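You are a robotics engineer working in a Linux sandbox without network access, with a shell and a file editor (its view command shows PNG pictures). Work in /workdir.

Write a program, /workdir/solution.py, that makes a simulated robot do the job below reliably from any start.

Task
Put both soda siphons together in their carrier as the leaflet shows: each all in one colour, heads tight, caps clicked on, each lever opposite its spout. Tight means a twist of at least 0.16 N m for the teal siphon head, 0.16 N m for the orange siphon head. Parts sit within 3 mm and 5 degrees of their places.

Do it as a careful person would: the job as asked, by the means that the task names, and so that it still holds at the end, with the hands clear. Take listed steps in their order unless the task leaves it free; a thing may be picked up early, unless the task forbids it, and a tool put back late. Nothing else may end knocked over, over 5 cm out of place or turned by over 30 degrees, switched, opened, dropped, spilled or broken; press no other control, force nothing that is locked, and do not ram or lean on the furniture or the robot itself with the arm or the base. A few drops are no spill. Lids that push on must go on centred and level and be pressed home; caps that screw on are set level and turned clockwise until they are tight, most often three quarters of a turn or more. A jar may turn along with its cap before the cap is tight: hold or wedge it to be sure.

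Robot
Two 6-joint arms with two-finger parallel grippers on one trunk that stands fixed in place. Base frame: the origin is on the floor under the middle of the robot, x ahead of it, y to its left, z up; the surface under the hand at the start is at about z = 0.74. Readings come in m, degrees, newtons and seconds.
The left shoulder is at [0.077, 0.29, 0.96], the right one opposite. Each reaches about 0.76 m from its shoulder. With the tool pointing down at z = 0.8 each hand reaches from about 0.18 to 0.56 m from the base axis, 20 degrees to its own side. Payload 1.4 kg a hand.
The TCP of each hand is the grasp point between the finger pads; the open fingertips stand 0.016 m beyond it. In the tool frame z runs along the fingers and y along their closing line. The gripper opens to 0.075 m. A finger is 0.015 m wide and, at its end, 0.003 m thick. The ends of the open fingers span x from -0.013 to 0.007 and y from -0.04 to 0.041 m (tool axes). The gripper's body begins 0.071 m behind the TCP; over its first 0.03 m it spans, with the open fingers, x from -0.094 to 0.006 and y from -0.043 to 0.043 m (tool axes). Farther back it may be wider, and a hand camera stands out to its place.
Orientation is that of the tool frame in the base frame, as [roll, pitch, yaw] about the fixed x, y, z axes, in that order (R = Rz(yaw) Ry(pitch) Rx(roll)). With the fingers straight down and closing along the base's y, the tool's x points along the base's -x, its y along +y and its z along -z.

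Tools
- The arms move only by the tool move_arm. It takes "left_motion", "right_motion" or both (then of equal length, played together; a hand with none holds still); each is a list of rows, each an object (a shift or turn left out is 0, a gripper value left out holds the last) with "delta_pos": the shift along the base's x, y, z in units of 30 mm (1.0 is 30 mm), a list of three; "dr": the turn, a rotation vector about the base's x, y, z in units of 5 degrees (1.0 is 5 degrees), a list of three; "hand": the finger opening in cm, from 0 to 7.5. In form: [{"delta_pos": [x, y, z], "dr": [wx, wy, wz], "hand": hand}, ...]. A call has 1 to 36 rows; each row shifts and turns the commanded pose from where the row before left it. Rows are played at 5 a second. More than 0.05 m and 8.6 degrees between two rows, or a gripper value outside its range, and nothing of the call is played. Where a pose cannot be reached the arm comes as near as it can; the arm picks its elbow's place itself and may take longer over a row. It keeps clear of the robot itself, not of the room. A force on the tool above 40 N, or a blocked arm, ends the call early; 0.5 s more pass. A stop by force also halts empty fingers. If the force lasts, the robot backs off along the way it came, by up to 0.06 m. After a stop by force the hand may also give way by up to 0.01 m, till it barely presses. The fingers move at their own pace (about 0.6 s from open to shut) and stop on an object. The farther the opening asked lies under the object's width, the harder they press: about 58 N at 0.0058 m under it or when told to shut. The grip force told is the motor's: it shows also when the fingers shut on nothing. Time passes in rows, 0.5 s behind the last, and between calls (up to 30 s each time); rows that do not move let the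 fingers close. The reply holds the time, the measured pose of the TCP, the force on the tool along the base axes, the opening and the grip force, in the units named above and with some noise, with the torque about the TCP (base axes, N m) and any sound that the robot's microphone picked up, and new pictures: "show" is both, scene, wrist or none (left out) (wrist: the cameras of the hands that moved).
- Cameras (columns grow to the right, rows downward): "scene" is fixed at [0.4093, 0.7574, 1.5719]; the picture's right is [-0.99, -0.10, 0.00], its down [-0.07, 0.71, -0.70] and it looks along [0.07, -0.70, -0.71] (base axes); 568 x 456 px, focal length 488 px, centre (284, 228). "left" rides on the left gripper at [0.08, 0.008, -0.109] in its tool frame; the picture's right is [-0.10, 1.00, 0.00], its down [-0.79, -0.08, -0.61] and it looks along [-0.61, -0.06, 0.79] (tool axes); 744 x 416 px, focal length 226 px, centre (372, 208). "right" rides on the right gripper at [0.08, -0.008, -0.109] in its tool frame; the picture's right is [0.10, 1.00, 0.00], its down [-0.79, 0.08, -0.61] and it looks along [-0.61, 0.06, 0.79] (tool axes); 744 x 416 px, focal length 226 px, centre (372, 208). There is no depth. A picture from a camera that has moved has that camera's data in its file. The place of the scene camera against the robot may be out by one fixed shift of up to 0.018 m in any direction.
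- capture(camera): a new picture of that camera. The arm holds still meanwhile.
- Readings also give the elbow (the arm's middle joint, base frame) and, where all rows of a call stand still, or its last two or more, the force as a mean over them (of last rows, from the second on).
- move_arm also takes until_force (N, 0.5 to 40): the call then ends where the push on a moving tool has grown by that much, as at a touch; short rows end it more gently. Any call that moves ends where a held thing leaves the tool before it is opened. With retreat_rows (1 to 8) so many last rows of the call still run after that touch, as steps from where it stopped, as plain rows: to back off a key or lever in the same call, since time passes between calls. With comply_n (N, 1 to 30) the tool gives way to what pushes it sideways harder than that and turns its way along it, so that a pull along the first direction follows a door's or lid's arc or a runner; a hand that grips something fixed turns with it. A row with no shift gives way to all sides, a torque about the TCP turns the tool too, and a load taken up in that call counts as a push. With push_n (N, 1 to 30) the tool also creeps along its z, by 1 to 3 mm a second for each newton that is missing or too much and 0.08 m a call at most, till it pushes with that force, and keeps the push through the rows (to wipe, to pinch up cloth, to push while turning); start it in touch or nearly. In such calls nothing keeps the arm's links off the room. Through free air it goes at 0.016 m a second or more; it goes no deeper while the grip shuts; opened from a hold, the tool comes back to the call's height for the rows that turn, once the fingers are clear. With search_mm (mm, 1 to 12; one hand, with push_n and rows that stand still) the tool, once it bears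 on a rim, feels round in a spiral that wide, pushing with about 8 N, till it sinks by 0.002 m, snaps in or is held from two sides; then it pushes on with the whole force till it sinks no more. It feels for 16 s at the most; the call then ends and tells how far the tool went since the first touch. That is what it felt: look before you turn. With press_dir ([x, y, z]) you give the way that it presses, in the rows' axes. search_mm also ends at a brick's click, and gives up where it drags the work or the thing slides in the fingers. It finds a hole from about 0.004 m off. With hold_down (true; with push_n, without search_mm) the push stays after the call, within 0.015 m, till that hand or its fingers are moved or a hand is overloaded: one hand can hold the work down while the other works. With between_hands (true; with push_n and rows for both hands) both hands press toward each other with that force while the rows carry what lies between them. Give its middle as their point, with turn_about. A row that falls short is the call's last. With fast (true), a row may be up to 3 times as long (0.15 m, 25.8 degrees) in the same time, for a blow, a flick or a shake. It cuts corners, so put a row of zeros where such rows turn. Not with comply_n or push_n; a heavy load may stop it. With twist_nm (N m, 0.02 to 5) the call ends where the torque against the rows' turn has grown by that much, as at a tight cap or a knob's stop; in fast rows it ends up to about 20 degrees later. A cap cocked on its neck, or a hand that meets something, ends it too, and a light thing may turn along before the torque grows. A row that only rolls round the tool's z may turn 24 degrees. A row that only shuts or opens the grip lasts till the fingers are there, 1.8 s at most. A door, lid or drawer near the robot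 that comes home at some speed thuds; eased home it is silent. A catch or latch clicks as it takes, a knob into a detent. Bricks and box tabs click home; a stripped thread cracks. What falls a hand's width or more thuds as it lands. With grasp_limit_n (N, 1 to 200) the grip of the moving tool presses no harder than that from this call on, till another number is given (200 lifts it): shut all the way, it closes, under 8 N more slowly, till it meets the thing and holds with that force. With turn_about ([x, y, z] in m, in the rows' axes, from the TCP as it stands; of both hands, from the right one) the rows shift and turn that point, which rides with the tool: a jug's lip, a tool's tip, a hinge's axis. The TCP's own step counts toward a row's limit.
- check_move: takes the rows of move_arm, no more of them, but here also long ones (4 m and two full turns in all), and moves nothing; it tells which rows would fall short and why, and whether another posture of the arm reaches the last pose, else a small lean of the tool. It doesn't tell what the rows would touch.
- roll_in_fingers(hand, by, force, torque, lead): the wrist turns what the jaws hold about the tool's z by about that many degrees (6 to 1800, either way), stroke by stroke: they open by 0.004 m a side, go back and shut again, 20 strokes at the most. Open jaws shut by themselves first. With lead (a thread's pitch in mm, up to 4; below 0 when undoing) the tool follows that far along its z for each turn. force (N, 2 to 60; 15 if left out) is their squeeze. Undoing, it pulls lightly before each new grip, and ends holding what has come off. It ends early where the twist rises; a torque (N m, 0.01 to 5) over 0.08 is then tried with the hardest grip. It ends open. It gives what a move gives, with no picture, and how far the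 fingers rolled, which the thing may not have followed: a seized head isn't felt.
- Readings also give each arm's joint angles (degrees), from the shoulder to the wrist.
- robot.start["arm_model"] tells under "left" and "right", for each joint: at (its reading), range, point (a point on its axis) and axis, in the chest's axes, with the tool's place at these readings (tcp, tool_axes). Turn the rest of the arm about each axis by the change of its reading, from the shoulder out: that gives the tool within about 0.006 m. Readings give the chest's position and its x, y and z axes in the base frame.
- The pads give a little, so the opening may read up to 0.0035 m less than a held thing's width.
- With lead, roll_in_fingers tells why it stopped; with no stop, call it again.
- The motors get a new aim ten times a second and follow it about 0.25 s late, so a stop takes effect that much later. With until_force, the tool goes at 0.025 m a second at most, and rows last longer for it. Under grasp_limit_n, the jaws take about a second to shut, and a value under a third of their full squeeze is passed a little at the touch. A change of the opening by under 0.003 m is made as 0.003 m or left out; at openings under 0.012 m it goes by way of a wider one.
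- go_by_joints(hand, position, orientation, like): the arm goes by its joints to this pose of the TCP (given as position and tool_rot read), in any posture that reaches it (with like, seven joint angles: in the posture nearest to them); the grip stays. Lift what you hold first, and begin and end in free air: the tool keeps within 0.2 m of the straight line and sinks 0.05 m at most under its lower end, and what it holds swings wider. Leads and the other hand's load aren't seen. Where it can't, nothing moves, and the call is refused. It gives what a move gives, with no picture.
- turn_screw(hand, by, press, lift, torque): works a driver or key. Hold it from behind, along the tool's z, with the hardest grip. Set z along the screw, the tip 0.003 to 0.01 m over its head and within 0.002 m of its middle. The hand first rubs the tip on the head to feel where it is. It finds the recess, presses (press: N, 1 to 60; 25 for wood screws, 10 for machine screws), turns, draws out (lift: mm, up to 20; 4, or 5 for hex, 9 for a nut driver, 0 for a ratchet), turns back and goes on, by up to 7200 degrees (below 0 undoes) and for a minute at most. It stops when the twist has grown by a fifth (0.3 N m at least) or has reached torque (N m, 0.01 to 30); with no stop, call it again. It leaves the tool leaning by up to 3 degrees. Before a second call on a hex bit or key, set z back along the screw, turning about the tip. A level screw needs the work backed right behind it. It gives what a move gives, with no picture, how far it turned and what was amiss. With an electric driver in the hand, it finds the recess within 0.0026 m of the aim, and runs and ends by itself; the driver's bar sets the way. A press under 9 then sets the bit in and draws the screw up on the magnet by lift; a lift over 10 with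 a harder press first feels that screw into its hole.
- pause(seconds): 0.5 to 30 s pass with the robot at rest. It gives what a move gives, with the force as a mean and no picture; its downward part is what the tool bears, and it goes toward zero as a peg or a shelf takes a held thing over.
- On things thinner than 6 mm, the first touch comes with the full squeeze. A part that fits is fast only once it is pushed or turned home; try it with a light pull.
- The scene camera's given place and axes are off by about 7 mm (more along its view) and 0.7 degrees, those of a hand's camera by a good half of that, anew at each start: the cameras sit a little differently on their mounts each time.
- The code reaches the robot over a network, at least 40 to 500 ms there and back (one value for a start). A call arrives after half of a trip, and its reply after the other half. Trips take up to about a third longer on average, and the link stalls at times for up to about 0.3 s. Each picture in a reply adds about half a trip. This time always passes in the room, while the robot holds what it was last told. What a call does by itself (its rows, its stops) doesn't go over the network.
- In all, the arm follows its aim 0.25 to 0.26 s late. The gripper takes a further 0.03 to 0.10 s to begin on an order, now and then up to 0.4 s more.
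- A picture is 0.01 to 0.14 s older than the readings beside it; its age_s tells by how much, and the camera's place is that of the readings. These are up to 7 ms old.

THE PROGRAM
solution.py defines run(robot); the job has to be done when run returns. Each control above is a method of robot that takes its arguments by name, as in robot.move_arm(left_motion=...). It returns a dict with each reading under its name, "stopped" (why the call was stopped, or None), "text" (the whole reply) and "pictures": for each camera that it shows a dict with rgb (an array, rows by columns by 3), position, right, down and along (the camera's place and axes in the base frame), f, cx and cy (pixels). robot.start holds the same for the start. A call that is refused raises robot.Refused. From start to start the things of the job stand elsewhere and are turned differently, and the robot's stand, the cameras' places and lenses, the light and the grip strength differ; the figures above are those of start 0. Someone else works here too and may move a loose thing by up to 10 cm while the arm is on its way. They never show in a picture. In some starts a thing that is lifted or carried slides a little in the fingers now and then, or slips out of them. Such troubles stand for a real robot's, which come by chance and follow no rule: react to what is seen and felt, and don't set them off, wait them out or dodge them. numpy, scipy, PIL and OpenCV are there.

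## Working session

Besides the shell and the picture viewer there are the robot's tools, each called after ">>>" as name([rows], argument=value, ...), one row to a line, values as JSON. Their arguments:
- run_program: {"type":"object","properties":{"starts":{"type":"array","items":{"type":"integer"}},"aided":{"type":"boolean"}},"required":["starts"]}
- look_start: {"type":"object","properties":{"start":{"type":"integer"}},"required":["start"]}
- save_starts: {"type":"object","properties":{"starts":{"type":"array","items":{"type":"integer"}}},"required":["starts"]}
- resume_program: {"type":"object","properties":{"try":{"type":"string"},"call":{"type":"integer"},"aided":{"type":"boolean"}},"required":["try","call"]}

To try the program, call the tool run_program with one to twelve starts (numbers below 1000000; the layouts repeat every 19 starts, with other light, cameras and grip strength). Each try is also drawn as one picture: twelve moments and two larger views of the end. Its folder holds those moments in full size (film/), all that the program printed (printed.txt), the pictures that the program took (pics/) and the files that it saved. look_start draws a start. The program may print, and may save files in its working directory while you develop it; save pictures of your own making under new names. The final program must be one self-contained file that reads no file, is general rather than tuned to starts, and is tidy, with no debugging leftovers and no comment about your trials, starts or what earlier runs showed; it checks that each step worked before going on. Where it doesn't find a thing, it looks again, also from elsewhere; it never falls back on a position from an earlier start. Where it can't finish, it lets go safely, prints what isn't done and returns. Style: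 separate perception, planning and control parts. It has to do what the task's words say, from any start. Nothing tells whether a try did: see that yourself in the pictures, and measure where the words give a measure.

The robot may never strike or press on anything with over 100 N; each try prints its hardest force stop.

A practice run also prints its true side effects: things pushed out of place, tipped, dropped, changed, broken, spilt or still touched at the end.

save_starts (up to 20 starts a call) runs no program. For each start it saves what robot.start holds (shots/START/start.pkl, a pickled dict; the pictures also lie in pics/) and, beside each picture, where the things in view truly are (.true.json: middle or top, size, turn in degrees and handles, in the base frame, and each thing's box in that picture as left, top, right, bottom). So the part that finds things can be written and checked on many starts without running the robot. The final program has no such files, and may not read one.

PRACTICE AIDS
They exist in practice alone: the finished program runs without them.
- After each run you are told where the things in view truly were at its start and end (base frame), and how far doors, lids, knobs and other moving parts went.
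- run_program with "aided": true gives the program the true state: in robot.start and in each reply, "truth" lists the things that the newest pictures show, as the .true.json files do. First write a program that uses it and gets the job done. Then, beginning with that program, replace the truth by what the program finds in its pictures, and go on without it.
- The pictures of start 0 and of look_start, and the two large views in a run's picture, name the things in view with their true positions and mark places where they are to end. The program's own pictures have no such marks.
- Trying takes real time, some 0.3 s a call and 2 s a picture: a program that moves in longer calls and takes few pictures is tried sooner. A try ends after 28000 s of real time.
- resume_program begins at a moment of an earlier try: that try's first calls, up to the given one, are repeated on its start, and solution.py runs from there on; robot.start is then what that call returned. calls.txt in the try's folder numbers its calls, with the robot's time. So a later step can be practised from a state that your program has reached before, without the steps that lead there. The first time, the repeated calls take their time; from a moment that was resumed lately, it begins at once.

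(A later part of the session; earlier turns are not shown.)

View /workdir/v/a.png

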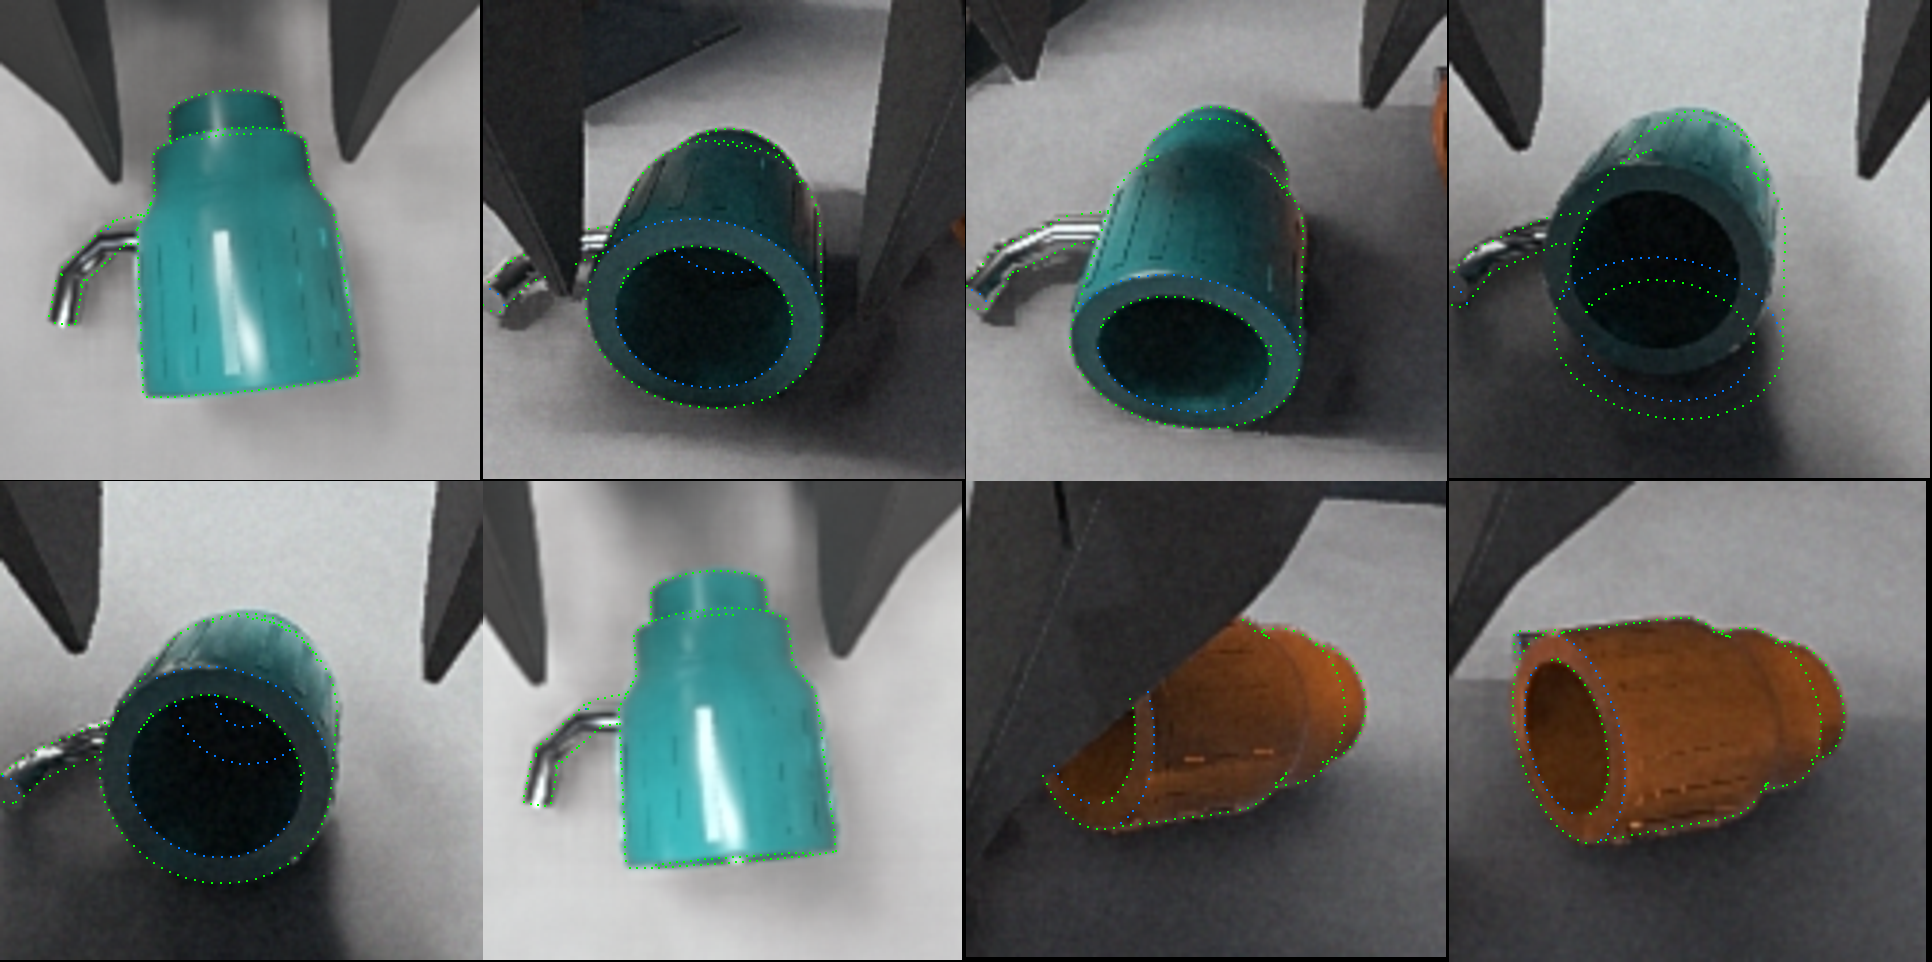

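```bash
cd /workdir && ls && wc -l src/*.py && cat build.py && cat src/parts.py
```

```text
__pycache__
build.py
dev.json
dev.py
e1.py
e2.py
e3.py
e4.py
e5.py
fitshape.py
g.py
mont.py
old
pics
refit.py
runs
shots
solution.py
src
start0
sub.py
t1.py
t10.py
t11.py
t12.py
t13.py
t2.py
t3.py
t4.py
t5.py
t6.py
t7.py
t8.py
t9.py
v
v.py
views0.pkl
   140 src/control.py
   130 src/debug.py
   127 src/find.py
   184 src/geometry.py
   313 src/job.py
    65 src/parts.py
   273 src/plan.py
   139 src/shapes.py
   171 src/view.py
   394 src/world.py
  1936 total
import sys,json
N='geometry shapes parts view world find plan control job'.split()
final=sys.argv[1:]==['final']
if not final:
    N.append('debug');json.dump({a.split('=')[0]:a.split('=')[1] for a in sys.argv[1:]},open('/workdir/dev.json','w'))
open('/workdir/solution.py','w').write('\n\n'.join(open(f'/workdir/src/{n}.py').read() for n in N))
# ======================================================================================
# Models: the parts and the robot
# ======================================================================================

POCKET_Y, POCKET_FLOOR, STAND_HOLE, STAND_FLOOR = 0.062, 0.012, 0.032, 0.008
PROFILES = {
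    'bottle': [(0, 0), (35.2, 0), (37.9, 3), (37.9, 78), (37, 87), (34, 95), (28.5, 102), (20.7, 108), (15.8, 114), (15.8, 138),
               (14.7, 139), (14.7, 153.6), (14, 155), (9.2, 155), (9.2, 10), (0, 10)],
    'seal': [(4.5, 0), (7.5, 0), (8.7, 2), (8.7, 7), (13.5, 7), (13.5, 15), (5.8, 15), (4.5, 13.5)],
    'tube': [(0, 0), (4, 0), (4, 130), (9, 130), (9, 142), (0, 142)],
    'head': [(15.4, 0), (20.7, 0), (20.7, 29.5), (16.5, 40), (16.5, 50), (12, 50), (12, 56), (6.5, 56), (6.5, 37), (15.4, 37)],
    'pin': [(0, 0), (5.8, 0), (5.8, 22.5), (7.8, 22.5), (7.8, 31), (7, 32), (0, 32)],
    'cap': [(12.5, 0), (16.8, 0), (16.8, 22), (11.8, 27.1), (0, 27.1), (0, 20), (12.5, 20)],
}
SPOUT = [(17, 0, 33), (30, 0, 33), (42.6, 0, 27), (48.6, 0, 15.5)]
LEVER = [(-13, 20.2), (-30.6, 21.4), (-45.9, 13)]
LEAFLET = (420, 297, 27)
# How a part can rest on the table, the usual way first: its lean from upright, and the turns about its own axis that go with it.
RESTS = {'carrier': [(0, None)], 'stand': [(0, None)], 'bottle': [(0, None), (90, [0])], 'seal': [(0, None), (180, None), (90, [0])],
         'tube': [(87.8, [0])], 'head': [(90, [75, -75]), (107, [69, -69]), (0, None)], 'pin': [(0, None), (180, None), (85, [0])],
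         'cap': [(0, None), (180, None), (90, [105, -105])]}
ROUND = ('bottle', 'seal', 'tube', 'pin')


def part_shape(kind, colour):
    """A part stands on z = 0; a head's spout points along x, and a cap's lever the other way."""
    if kind == 'carrier':
        pockets = [Lathe(colour, [(0, 12), (39.4, 12), (39.4, 45), (0, 45)], shift(y=y)) for y in (POCKET_Y, -POCKET_Y)]
        return Shape([box(colour, (-55, 55), (-122, 122), (0, 45))], pockets)
    if kind == 'stand':
        return Shape([box(colour, (-55, 55), (-35, 35), (0, 8)), box(colour, (-55, 55), (-20, 20), (8, 58))])
    if kind == 'leaflet':
        w, h, lean = LEAFLET
        return Shape([box(colour, (0, 4), (-w / 2, w / 2), (0, h), turn('y', lean * DEG))])
    solids = [Lathe(colour, PROFILES[kind])]
    if kind == 'head':
        solids += [rod('steel', a, b, 3.1) for a, b in zip(SPOUT, SPOUT[1:])]
    if kind == 'cap':
        solids += [Hull('steel', [(x, y, z + t) for x, z in ends for y in (-5, 5) for t in (0, 3)]) for ends in zip(LEVER, LEVER[1:])]
    return Shape(solids)


def resting(shape, lean, spin=0.0):
    """The pose of a shape that rests on the table, with the middle of its axis over the origin."""
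    T = turn('y', lean * DEG) @ turn('z', spin * DEG) @ shift(z=-shape.middle[2])
    return shift(z=TABLE - carry(T, shape.solids[0].skin)[:, 2].min()) @ T


# Cuts through a finger: z, the far edge's x, and the thickness at the near and the far edge.
FINGER = [(16, -4.4, 2.2, 2.2), (12, -9.7, 3, 3), (-11, -27, 7.05, 4), (-27, -40, 13.7, 7), (-40, -57, 19, 12), (-51, -82, 23.5, 18)]
FINGER_NEAR = 6.2


def finger_shape(sign):
    cuts = [[(x, sign * y, z) for x, thick in ((FINGER_NEAR, near), (far_x, far)) for y in (0, thick)] for z, far_x, near, far in FINGER]
    return Shape([Hull('black', a + b) for a, b in zip(cuts, cuts[1:])] + [box('black', (-88, 6), (0, sign * 23.5), (-68, -51))])


FINGERS = {sign: finger_shape(sign) for sign in (1, -1)}
PALM = Shape([box('black', (-94, 6), (-46, 46), (-101, -62)), rod('black', (-44, 0, -200), (-44, 0, -101), 32)])
CAMERA_BODY = Shape([box('black', (66, 100), (-22, 22), (-130, -97)), rod('black', (-20, 0, -135), (80, 0, -125), 9)])
# The arm's links as rods: the joint that carries one, its ends and its radius.
RODS = [(1, (0, 0, 20), (0, 0, 300), 48), (2, (-25, 0, 58), (245, 0, 60), 40), (3, (0, 0, -100), (0, 0, 30), 40),
        (3, (0, 0, -74), (85, 0, -74), 34)]
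LINKS = [(joint, Shape([rod('black', a, b, radius)])) for joint, a, b, radius in RODS]
```

```bash
cd /workdir && cat src/geometry.py src/shapes.py src/view.py
```

```text
"""Puts two soda siphons together in their carrier, step by step as the leaflet shows.

Models      rigid poses, the arms' kinematics, and the shapes of the parts and the hands
Perception  one joint estimate of the things' poses and the arms' errors, fitted to every picture
Planning    grasps, places to take hold anew, viewpoints and free paths
Control     moves that allow for soft, sticking joints
The job     the leaflet's steps, each checked before the next

Lengths are in metres (outlines of shapes in millimetres) and angles in radians.
"""
import functools
import itertools
import math

import cv2
import numpy as np
from scipy import ndimage
from scipy.linalg import block_diag
from scipy.sparse.csgraph import dijkstra
from scipy.spatial import ConvexHull
from scipy.spatial.transform import Rotation

MM, DEG = 0.001, math.pi / 180
UP = np.array([0.0, 0.0, 1.0])
TABLE = 0.74
norm = np.linalg.norm


# ======================================================================================
# Models: poses
# ======================================================================================

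def unit(v):
    return np.asarray(v, float) / (norm(v, axis=-1, keepdims=True) + 1e-12)


def wrap(angle):
    return (angle + math.pi) % (2 * math.pi) - math.pi


def pose(p=(0, 0, 0), R=np.eye(3)):
    """A 4 x 4 pose, or an array of them."""
    T = np.zeros(np.broadcast_shapes(np.shape(p)[:-1], np.shape(R)[:-2]) + (4, 4))
    T[..., :3, :3], T[..., :3, 3], T[..., 3, 3] = R, p, 1
    return T


def shift(x=0.0, y=0.0, z=0.0):
    return pose(np.stack(np.broadcast_arrays(x, y, z), -1))


def turn(axis, angle):
    """The pose that turns about the 'x', 'y' or 'z' axis."""
    i, j = {'x': (1, 2), 'y': (2, 0), 'z': (0, 1)}[axis]
    T = np.tile(np.eye(4), np.shape(angle) + (1, 1))
    T[..., i, i] = T[..., j, j] = np.cos(angle)
    T[..., j, i], T[..., i, j] = np.sin(angle), -np.sin(angle)
    return T


def inverse(T):
    R = np.swapaxes(T[..., :3, :3], -1, -2)
    return pose(-(R @ T[..., :3, 3:])[..., 0], R)


def carry(T, points):
    """One point or a list of points, moved by one pose or by each of an array of poses."""
    points = np.asarray(points, float)
    return points @ np.swapaxes(T[..., :3, :3], -1, -2) + (T[..., None, :3, 3] if points.ndim > 1 else T[..., :3, 3])


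def displacement(twist):
    return pose(twist[:3], Rotation.from_rotvec(twist[3:]).as_matrix())


def rotation_vector(T):
    return Rotation.from_matrix(T[..., :3, :3]).as_rotvec()


def adjoint(T):
    """Takes a twist (shift, turn) from the frame T to the frame that T is given in."""
    A = np.zeros((6, 6))
    A[:3, :3] = A[3:, 3:] = T[:3, :3]
    A[:3, 3:] = np.cross(T[:3, 3], T[:3, :3].T).T
    return A


def about(point, T):
    """The motion T, made about a point instead of the origin."""
    return pose(point) @ T @ pose(-np.asarray(point))


def along(a, b):
    """A pose at a whose z axis points to b."""
    z = unit(np.subtract(b, a))
    x = unit(np.cross([0, 1, 0] if abs(z[1]) < 0.9 else [1, 0, 0], z))
    return pose(a, np.column_stack([x, np.cross(z, x), z]))


def between(A, B, fractions):
    """Poses on the straight way from A to B."""
    t = np.asarray(fractions, float)[:, None]
    R = Rotation.from_rotvec(t * rotation_vector(B @ inverse(A))).as_matrix() @ A[:3, :3]
    return pose(A[:3, 3] * (1 - t) + B[:3, 3] * t, R)


def mismatch(A, B):
    """The shift and the turn that take the pose A to B."""
    return np.concatenate([B[..., :3, 3] - A[..., :3, 3], rotation_vector(B @ inverse(A))], -1)


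def heading(v):
    return math.atan2(v[1], v[0])


def angle_between(a, b):
    return math.acos(np.clip(unit(a) @ unit(b), -1, 1))


# ======================================================================================
# Models: kinematics of one arm, in the frame of its foot
# ======================================================================================

FEET = {'left': (0.06, 0.3, 0.96), 'right': (0.06, -0.3, 0.96)}
SHOULDER, UPPER_ARM, FOREARM, WRIST = 0.02, 0.264, (0.245, 0.06), 0.074
WRIST_TO_TOOL = turn('y', math.pi) @ shift(0.044, 0, 0.1663)
JOINT_LOW = np.array([-140, -88, 28, -88, -88, -118]) * DEG
JOINT_HIGH = np.array([140, 118, 175, 88, 88, 118]) * DEG


def tool_pose(point, bearing, tilt, roll=0.0):
    """The fingers lean by `tilt` from straight down toward `bearing` and are rolled about themselves."""
    return pose(point) @ turn('z', bearing) @ turn('y', math.pi - np.asarray(tilt)) @ turn('z', roll)


def joint_frames(q):
    """The frames of the six joints and, last, of the tool."""
    q = np.moveaxis(q, -1, 0)
    steps = [turn('z', q[0]), shift(x=SHOULDER) @ turn('y', q[1]), shift(z=UPPER_ARM) @ turn('y', q[2] - math.pi / 2),
             shift(FOREARM[0], 0, FOREARM[1]) @ turn('y', q[3] - math.pi / 2), shift(z=-WRIST) @ turn('x', q[4]),
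             turn('z', q[5]), WRIST_TO_TOOL]
    return np.stack(list(itertools.accumulate(steps, np.matmul)), -3)


def forward(q):
    return joint_frames(q)[..., 6, :, :]


def joint_axes(frames):
    return frames[range(6), :3, [2, 1, 1, 1, 0, 2]]


def joint_twists(frames, point):
    """How a point on the tool shifts and turns for each joint's turn, as columns."""
    axes = joint_axes(frames)
    return np.hstack([np.cross(axes, point - frames[:6, :3, 3]), axes]).T


def joints_for(T):
    """The joint angles that put the tool at T, or NaN where it is out of reach."""
    W = T @ inverse(WRIST_TO_TOOL)
    x, y, z = np.moveaxis(W[..., :3, 3], -1, 0)
    yaw = np.arctan2(y, x)
    c, s = np.cos(yaw)[..., None], np.sin(yaw)[..., None]
    ahead, aside = c * W[..., 0, :3] + s * W[..., 1, :3], c * W[..., 1, :3] - s * W[..., 0, :3]
    pitch = np.arctan2(ahead[..., 2], W[..., 2, 2])
    r, h = np.hypot(x, y) - SHOULDER + WRIST * np.sin(pitch), z + WRIST * np.cos(pitch)
    fore = math.hypot(*FOREARM)
    cosine = (r * r + h * h - UPPER_ARM ** 2 - fore ** 2) / (2 * UPPER_ARM * fore)
    bend = np.arccos(np.where(abs(cosine) <= 1, cosine, np.nan))
    shoulder = np.arctan2(r, h) - np.arctan2(fore * np.sin(bend), UPPER_ARM + fore * cosine)
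    elbow = bend + math.pi / 2 - math.atan2(*FOREARM)
    return np.stack([yaw, shoulder, elbow, wrap(pitch + math.pi - shoulder - elbow),
                     -np.arcsin(aside[..., 2].clip(-1, 1)), np.arctan2(aside[..., 0], aside[..., 1])], -1)


def weight_torques(q):
    """About what the arm's own weight puts on each joint, in N m."""
    frames = joint_frames(q)
    at = frames[:, :3, 3]
    middles = np.array([at[0], (at[1] + at[2]) / 2, (at[2] + at[3]) / 2, (at[3] + at[4]) / 2, at[4],
                        carry(frames[6], (-0.039, 0, -0.086))])
    weights = np.outer([0, 1.3, 1.0, 0.45, 0.35, 0.6], -9.81 * UP)
    return np.array([axis @ np.cross(middles[j:] - at[j], weights[j:]).sum(0) for j, axis in enumerate(joint_axes(frames))])
# ======================================================================================
# Models: shapes
# ======================================================================================
# A solid has edges (both ends, and the normals of the two faces that meet there), points
# on its skin, convex pieces that make up its silhouette, and a signed distance.

class Lathe:
    """A solid of revolution; the profile runs anticlockwise through (radius, height) in mm."""
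    CELL = 0.4 * MM

    def __init__(self, colour, profile, place=np.eye(4), sides=48):
        self.colour, self.back = colour, inverse(place)
        starts = np.array(profile, float) * MM
        ends = np.roll(starts, -1, 0)
        normals = unit((ends - starts)[:, ::-1] * [1, -1])
        step = 2 * math.pi / sides
        round_ = np.arange(sides) * step

        def spin(v, angles):
            return np.column_stack([v[0] * np.cos(angles), v[0] * np.sin(angles), np.full(len(angles), v[1])])

        edges, skin, self.pieces = [], [], []
        for a, b, normal, before in zip(starts, ends, normals, np.roll(normals, 1, 0)):
            if max(a[0], b[0]) == 0:
                continue
            cuts = np.linspace(a, b, 2 + int(norm(b - a) / 0.012))
            edges += [[spin(s, round_), spin(e, round_), spin(normal, round_ - step / 2), spin(normal, round_ + step / 2)]
                      for s, e in zip(cuts, cuts[1:])]
            if a[0] > 0:
                edges.append([spin(a, round_), spin(a, round_ + step), spin(before, round_ + step / 2), spin(normal, round_ + step / 2)])
            skin += [spin(s, np.linspace(0, 2 * math.pi, max(2, int(s[0] * 1300)))[1:])
                     for s in np.linspace(a, b, 2 + int(norm(b - a) / 0.006))[:-1]]
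            if b[1] > a[1]:
                self.pieces.append(carry(place, np.vstack([spin(a, round_[::2]), spin(b, round_[::2])])))
        edges = np.concatenate(edges, 1)
        self.edges = np.concatenate([carry(place, edges[:2]), edges[2:] @ place[:3, :3].T])
        self.skin = carry(place, np.vstack(skin))
        self.low = starts[:, 1].min() - 0.03
        self.table = self.tabulate(starts, ends)

    def tabulate(self, starts, ends):
        r, z = np.meshgrid(np.arange(1e-7, starts[:, 0].max() + 0.03, self.CELL),
                           np.arange(self.low + 1e-7, starts[:, 1].max() + 0.03, self.CELL), indexing='ij')
        grid = np.stack([r, z], -1)
        gap, inside = np.full(r.shape, 9.0), np.zeros(r.shape, bool)
        for a, b in zip(starts, ends):
            if max(a[0], b[0]) > 0:
                t = np.clip((grid - a) @ (b - a) / ((b - a) @ (b - a)), 0, 1)
                gap = np.minimum(gap, norm(grid - a - t[..., None] * (b - a), axis=-1))
                if a[1] != b[1]:
                    inside ^= ((a[1] > z) != (b[1] > z)) & (r < a[0] + (z - a[1]) * (b[0] - a[0]) / (b[1] - a[1]))
        return np.where(inside, -gap, gap)

    def distance(self, points):
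        X = carry(self.back, points)
        i, j = np.hypot(X[..., 0], X[..., 1]) / self.CELL, (X[..., 2] - self.low) / self.CELL
        row, column = np.minimum(i, self.table.shape[0] - 1), np.clip(j, 0, self.table.shape[1] - 1)
        return self.table[(row + 0.5).astype(int), (column + 0.5).astype(int)] + 0.8 * self.CELL * np.hypot(i - row, j - column)


class Hull:
    """A convex solid, given by its corners in mm."""

    def __init__(self, colour, corners, place=np.eye(4)):
        corners = carry(place, np.array(corners, float) * MM)
        hull = ConvexHull(corners)
        self.colour, self.pieces = colour, [corners]
        self.planes = np.unique(hull.equations.round(6), axis=0)
        edges, skin = [], []
        for i, (face, neighbours) in enumerate(zip(hull.simplices, hull.neighbors)):
            n = 1 + int(norm(corners[face] - corners[np.roll(face, 1)], axis=1).max() / 0.005)
            skin += [corners[face].T @ [u, v, n - u - v] / n for u in range(n + 1) for v in range(n + 1 - u)]
            for k, j in enumerate(neighbours):
                n1, n2 = hull.equations[[i, j], :3]
                if j > i and n1 @ n2 < 0.99999:
                    a, b = corners[np.delete(face, k)]
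                    cuts = np.linspace(a, b, 2 + int(norm(b - a) / 0.012))
                    edges += [[s, e, n1, n2] for s, e in zip(cuts, cuts[1:])]
        self.edges = np.array(edges).transpose(1, 0, 2)
        self.skin = np.vstack([corners, thin_out(np.array(skin), 0.004)])

    def distance(self, points):
        return (points @ self.planes[:, :3].T + self.planes[:, 3]).max(-1)


def thin_out(points, cell):
    return points[np.unique((points / cell).round(), axis=0, return_index=True)[1]]


def box(colour, xs, ys, zs, place=np.eye(4)):
    return Hull(colour, list(itertools.product(xs, ys, zs)), place)


def rod(colour, a, b, radius):
    length = norm(np.subtract(b, a))
    return Lathe(colour, [(0, 0), (radius, 0), (radius, length), (0, length)], along(np.multiply(a, MM), np.multiply(b, MM)), 16)


class Shape:
    """Solids, less hollows that are open at the top."""

    def __init__(self, solids, hollows=()):
        self.solids, self.hollows = solids, hollows
        edges = []
        for solid in solids:
            middles = solid.edges[:2].mean(0)
            buried = [other.distance(middles) < 0.2 * MM for other in solids if other is not solid]
            edges.append(solid.edges[:, ~np.any(buried, 0)] if buried else solid.edges)
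        for hollow in hollows:
            rim = hollow.edges[:, (hollow.edges[2, :, 2] > 0.99) ^ (hollow.edges[3, :, 2] > 0.99)]
            rim[2:, :, :2] *= -1
            edges.append(rim)
        self.edges = np.concatenate(edges, 1)
        self.colours = np.array([solid.colour for solid, own in zip([*solids, *hollows], edges) for _ in own[0]])
        skin = np.vstack([solid.skin for solid in solids])
        self.skin = skin[self.distance(skin) > -MM]
        self.middle = (self.skin.min(0) + self.skin.max(0)) / 2
        self.radius = norm(self.skin - self.middle, axis=1).max() + MM

    def distance(self, points):
        gap = np.min([solid.distance(points) for solid in self.solids], 0)
        for hollow in self.hollows:
            gap = np.maximum(gap, -hollow.distance(np.minimum(points, [9, 9, hollow.skin[:, 2].max() - 0.01])))
        return gap

    def hides(self, points, eye, margin=0.0):
        """Which of the points the shape hides from the eye, all in its own frame."""
        length, rays = norm(eye - points, axis=1), unit(eye - points)
        nearest = ((self.middle - points) * rays).sum(1)
        chord = np.sqrt(np.maximum((self.radius + margin) ** 2 - norm(self.middle - points, axis=1) ** 2 + nearest ** 2, 0))
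        t, end = np.maximum(nearest - chord, 0), np.minimum(nearest + chord, length)
        hidden = np.zeros(len(points), bool)
        todo = np.nonzero(t < end)[0]
        while len(todo):
            gap = self.distance(points[todo] + rays[todo] * t[todo, None]) - np.minimum(margin, 0.2 * t[todo])
            hidden[todo[gap < 0]] = True
            t[todo] += np.maximum(gap, 2 * MM)
            todo = todo[(gap >= 0) & (t[todo] < end[todo])]
        return hidden
# ======================================================================================
# Perception: pictures
# ======================================================================================

GREYS = ('white', 'steel', 'paper')


def band(x, low, high, soft):
    return np.clip(np.minimum(x - low, high - x) / soft + 0.5, 0, 1)


def sample(image, pixels):
    pixels = pixels.astype(np.float32)
    return cv2.remap(image, pixels[..., 0], pixels[..., 1], cv2.INTER_LINEAR, borderMode=cv2.BORDER_REPLICATE)


class View:
    """One picture, its colours sorted into materials, and the pose T of the camera that took it."""

    def __init__(self, picture, balance=None):
        self.f, self.centre = picture['f'], np.array([picture['cx'], picture['cy']]) - 0.5
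        axes = np.column_stack([picture[name] for name in ('right', 'down', 'along')])
        self.T = pose(picture['position'], Rotation.from_matrix(axes).as_matrix())
        raw = np.asarray(picture['rgb'], np.float32)
        self.size = np.array(raw.shape[1::-1])
        smooth = cv2.GaussianBlur(raw, (0, 0), 0.7)
        self.balance = self.grey_of(smooth) if balance is None else balance
        self.rgb = raw / self.balance
        hue, self.sat, self.val = cv2.split(cv2.cvtColor(smooth / self.balance, cv2.COLOR_RGB2HSV))
        self.hue = (hue + 60) % 360 - 60
        self.masks = {}

    @staticmethod
    def grey_of(rgb):
        top, low = rgb.max(2), rgb.min(2)
        greys = np.vstack([rgb[(top - low < 0.3 * top) & (top > 100) & (top < 245)], np.ones(3)])
        return np.median(greys / greys.mean(1, keepdims=True), 0).astype(np.float32)

    def mask(self, colour):
        """How much each pixel looks like that material, from 0 to 1."""
        if colour not in self.masks:
            hue, sat, val = self.hue, self.sat, self.val
            if colour in GREYS:
                mask = band(sat, -1, 0.25, 0.1) * band(val, 0 if colour == 'steel' else 70, 999, 30)
            elif colour == 'black':
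                mask = band(val, -99, 100, 30) * band(sat * val, -99, 16, 8)
            else:
                hues, sats = {'teal': ((160, 198, 8), (0.3, 9, 0.15)), 'red': ((-10, 12, 4), (0.33, 9, 0.15)),
                              'orange': ((12, 28, 4), (0.55, 9, 0.12)), 'brown': ((15, 28, 4), (0.28, 0.6, 0.1)),
                              'wood': ((27, 62, 4), (0.2, 0.68, 0.1)), 'brass': ((29, 55, 4), (0.35, 9, 0.15))}[colour]
                if colour not in ('teal', 'red'):
                    hue = hue - np.clip(val - 140, 0, 130) * 0.07  # warm colours turn yellow where they are bright
                mask = band(hue, *hues) * band(sat, *sats) * band(sat * val, 12, 999, 8)
            self.masks[colour] = mask.astype(np.float32)
        return self.masks[colour]

    def project(self, points):
        """Pixels and depths of points."""
        P = (points - self.T[:3, 3]) @ self.T[:3, :3]
        return self.centre + self.f * P[..., :2] / np.maximum(P[..., 2:], 1e-3), P[..., 2]

    def shows(self, pixels, depths, margin=3):
        return (depths > 0.02) & (pixels > margin).all(-1) & (pixels < self.size - 1 - margin).all(-1)

    def at_height(self, pixel, z):
        """The point at height z that lies behind a pixel."""
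        ray = self.T[:3, :3] @ np.append((pixel - self.centre) / self.f, 1)
        return self.T[:3, 3] + ray * (z - self.T[2, 3]) / min(ray[2], -1e-3)

    def paint(self, image, solids, T, corner=(0, 0), scale=1, value=255):
        """Draws the silhouettes of solids into an image that starts at the pixel `corner`."""
        for piece in (piece for solid in solids for piece in solid.pieces):
            pixels, depths = self.project(carry(T, piece))
            if (depths > 0.02).sum() > 2:
                pixels = ((pixels[depths > 0.02] + 0.5 - corner) * scale - 0.5).clip(-9999, 9999)
                cv2.fillConvexPoly(image, cv2.convexHull((pixels * 16).astype(np.int32)), value, cv2.LINE_8, 4)


class Outline:
    """Points on those edges of a shape that face a view, with their normals in the picture."""

    def __init__(self, view, shape, T, count=200):
        a, b, n1, n2 = shape.edges
        sight = unit(carry(inverse(T), view.T[:3, 3]) - (a + b) / 2)
        facing1, facing2 = (n1 * sight).sum(1), (n2 * sight).sum(1)
        rim = (facing1 > 0) != (facing2 > 0)
        edges = np.nonzero(rim | (np.minimum(facing1, facing2) > 0.15) & ((n1 * n2).sum(1) < 0.5))[0]
        (first, z1), (last, z2) = view.project(carry(T, a[edges])), view.project(carry(T, b[edges]))
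        lengths = norm(last - first, axis=1) * (view.shows(first, z1, -9) & view.shows(last, z2, -9))
        ends = np.cumsum(lengths)
        self.spacing = max(1.5, lengths.sum() / count)
        stations = np.arange(self.spacing / 2, lengths.sum(), self.spacing)
        k = np.searchsorted(ends, stations)
        t, edges = ((stations - ends[k]) / lengths[k] + 1)[:, None], edges[k]
        self.local = a[edges] * (1 - t) + b[edges] * t
        self.lifted = carry(T, self.local + 0.8 * MM * unit(n1[edges] + n2[edges]))
        self.pixels, depths = view.project(carry(T, self.local))
        self.normals = unit((last - first)[k][:, ::-1] * [1, -1])
        self.normals *= np.where(((view.project(self.lifted)[0] - self.pixels) * self.normals).sum(1) < 0, -1, 1)[:, None]
        self.rim, self.colours = rim[edges], shape.colours[edges]
        self.keep(view.shows(self.pixels, depths))

    def __len__(self):
        return len(self.local)

    def keep(self, chosen):
        for name in ('local', 'lifted', 'pixels', 'normals', 'rim', 'colours'):
            setattr(self, name, getattr(self, name)[chosen])

    def slopes(self, view, T):
        """How far the points have moved along their normals, and how they move on with a twist of the shape."""
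        points = carry(T, self.local)
        pixels, depths = view.project(points)
        gain = np.column_stack([self.normals * view.f, ((view.centre - pixels) * self.normals).sum(1)])
        gain = gain / np.maximum(depths, 0.02)[:, None] @ view.T[:3, :3].T
        return ((pixels - self.pixels) * self.normals).sum(1), np.hstack([gain, np.cross(points, gain)])

    def across(self, offsets):
        return self.pixels[:, None] + self.normals[:, None] * offsets[:, None]

    def material(self, view, offsets):
        """How much the picture looks like the shape's own material at offsets along the normals."""
        found = np.zeros((len(self), len(offsets)), np.float32)
        for colour in set(self.colours):
            found[self.colours == colour] = sample(view.mask(colour), self.across(offsets)[self.colours == colour])
        return found

    def contrast(self, view, offsets):
        """How sharply the colour changes across the outline, at offsets half a pixel apart."""
        tangents = self.normals[:, None, ::-1] * [1, -1]
        strips = sum(sample(view.rgb, self.across(offsets) + tangents * t) for t in (-1, 0, 1)) / 3
        change = 2 * ndimage.gaussian_filter1d(strips, 1.3, axis=1, order=1, mode='nearest')
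        grey = change.mean(2, keepdims=True)
        return np.sqrt(((change - grey) ** 2).sum(2) + 0.5 * grey[..., 0] ** 2)

    def seek_colour(self, view, reach):
        """Offsets to where the material ends, within each point's reach in pixels, and how clear they are."""
        offsets = np.arange(-int(reach.max()) - 5, int(reach.max()) + 6.0)
        drop = ndimage.correlate1d(self.material(view, offsets), np.array([1, 1, 1, 0, -1, -1, -1]) / 3, mode='nearest')
        best = (drop * nearness(offsets, reach)).argmax(1)
        clear = drop[np.arange(len(self)), best] * self.rim * ~np.isin(self.colours, GREYS)
        return offsets[best], np.where(clear > 0.4, clear, 0)

    def seek_edge(self, view, reach):
        """Offsets, to a fraction of a pixel, to the sharpest change of colour within reach, and how clear they are."""
        offsets = np.arange(-int(reach.max()) - 4, int(reach.max()) + 4.1, 0.5)
        size, material = self.contrast(view, offsets), self.material(view, offsets)
        within, without = np.maximum(np.roll(material, 3, 1), np.roll(material, 5, 1)), np.roll(material, -4, 1)
        peak = (size >= np.roll(size, 1, 1)) & (size > np.roll(size, -1, 1))
        worth = np.sqrt(size) * peak * (0.15 + within) * (1 - 0.4 * without) * nearness(offsets, reach)
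        i, best = np.arange(len(self)), worth.argmax(1).clip(1, len(offsets) - 2)
        left, middle, right = size[i, best - 1], size[i, best], size[i, best + 1]
        found = offsets[best] + 0.25 * (right - left) / np.maximum(2 * middle - left - right, 1e-6)
        clear = np.clip((middle - 2.5) / 8, 0, 1) * (worth[i, best] > 0) * (within[i, best] > 0.3)
        return np.where(clear > 0, found, 0), clear


def nearness(offsets, reach):
    t = offsets / reach[:, None]
    return np.exp(-0.85 * t * t) * (abs(t) <= 1)


def drop_hidden(view, outlines, bodies):
    """Takes those points out of the outlines that one of the (shape, pose, margin) bodies hides."""
    points = np.vstack([np.zeros((0, 3))] + [outline.lifted for outline in outlines])
    seen = np.ones(len(points), bool)
    for shape, T, margin in bodies:
        back = inverse(T)
        seen[seen] = ~shape.hides(carry(back, points[seen]), carry(back, view.T[:3, 3]), margin)
    for outline, own in zip(outlines, np.split(seen, np.cumsum([len(outline) for outline in outlines]))):
        outline.keep(own)
```

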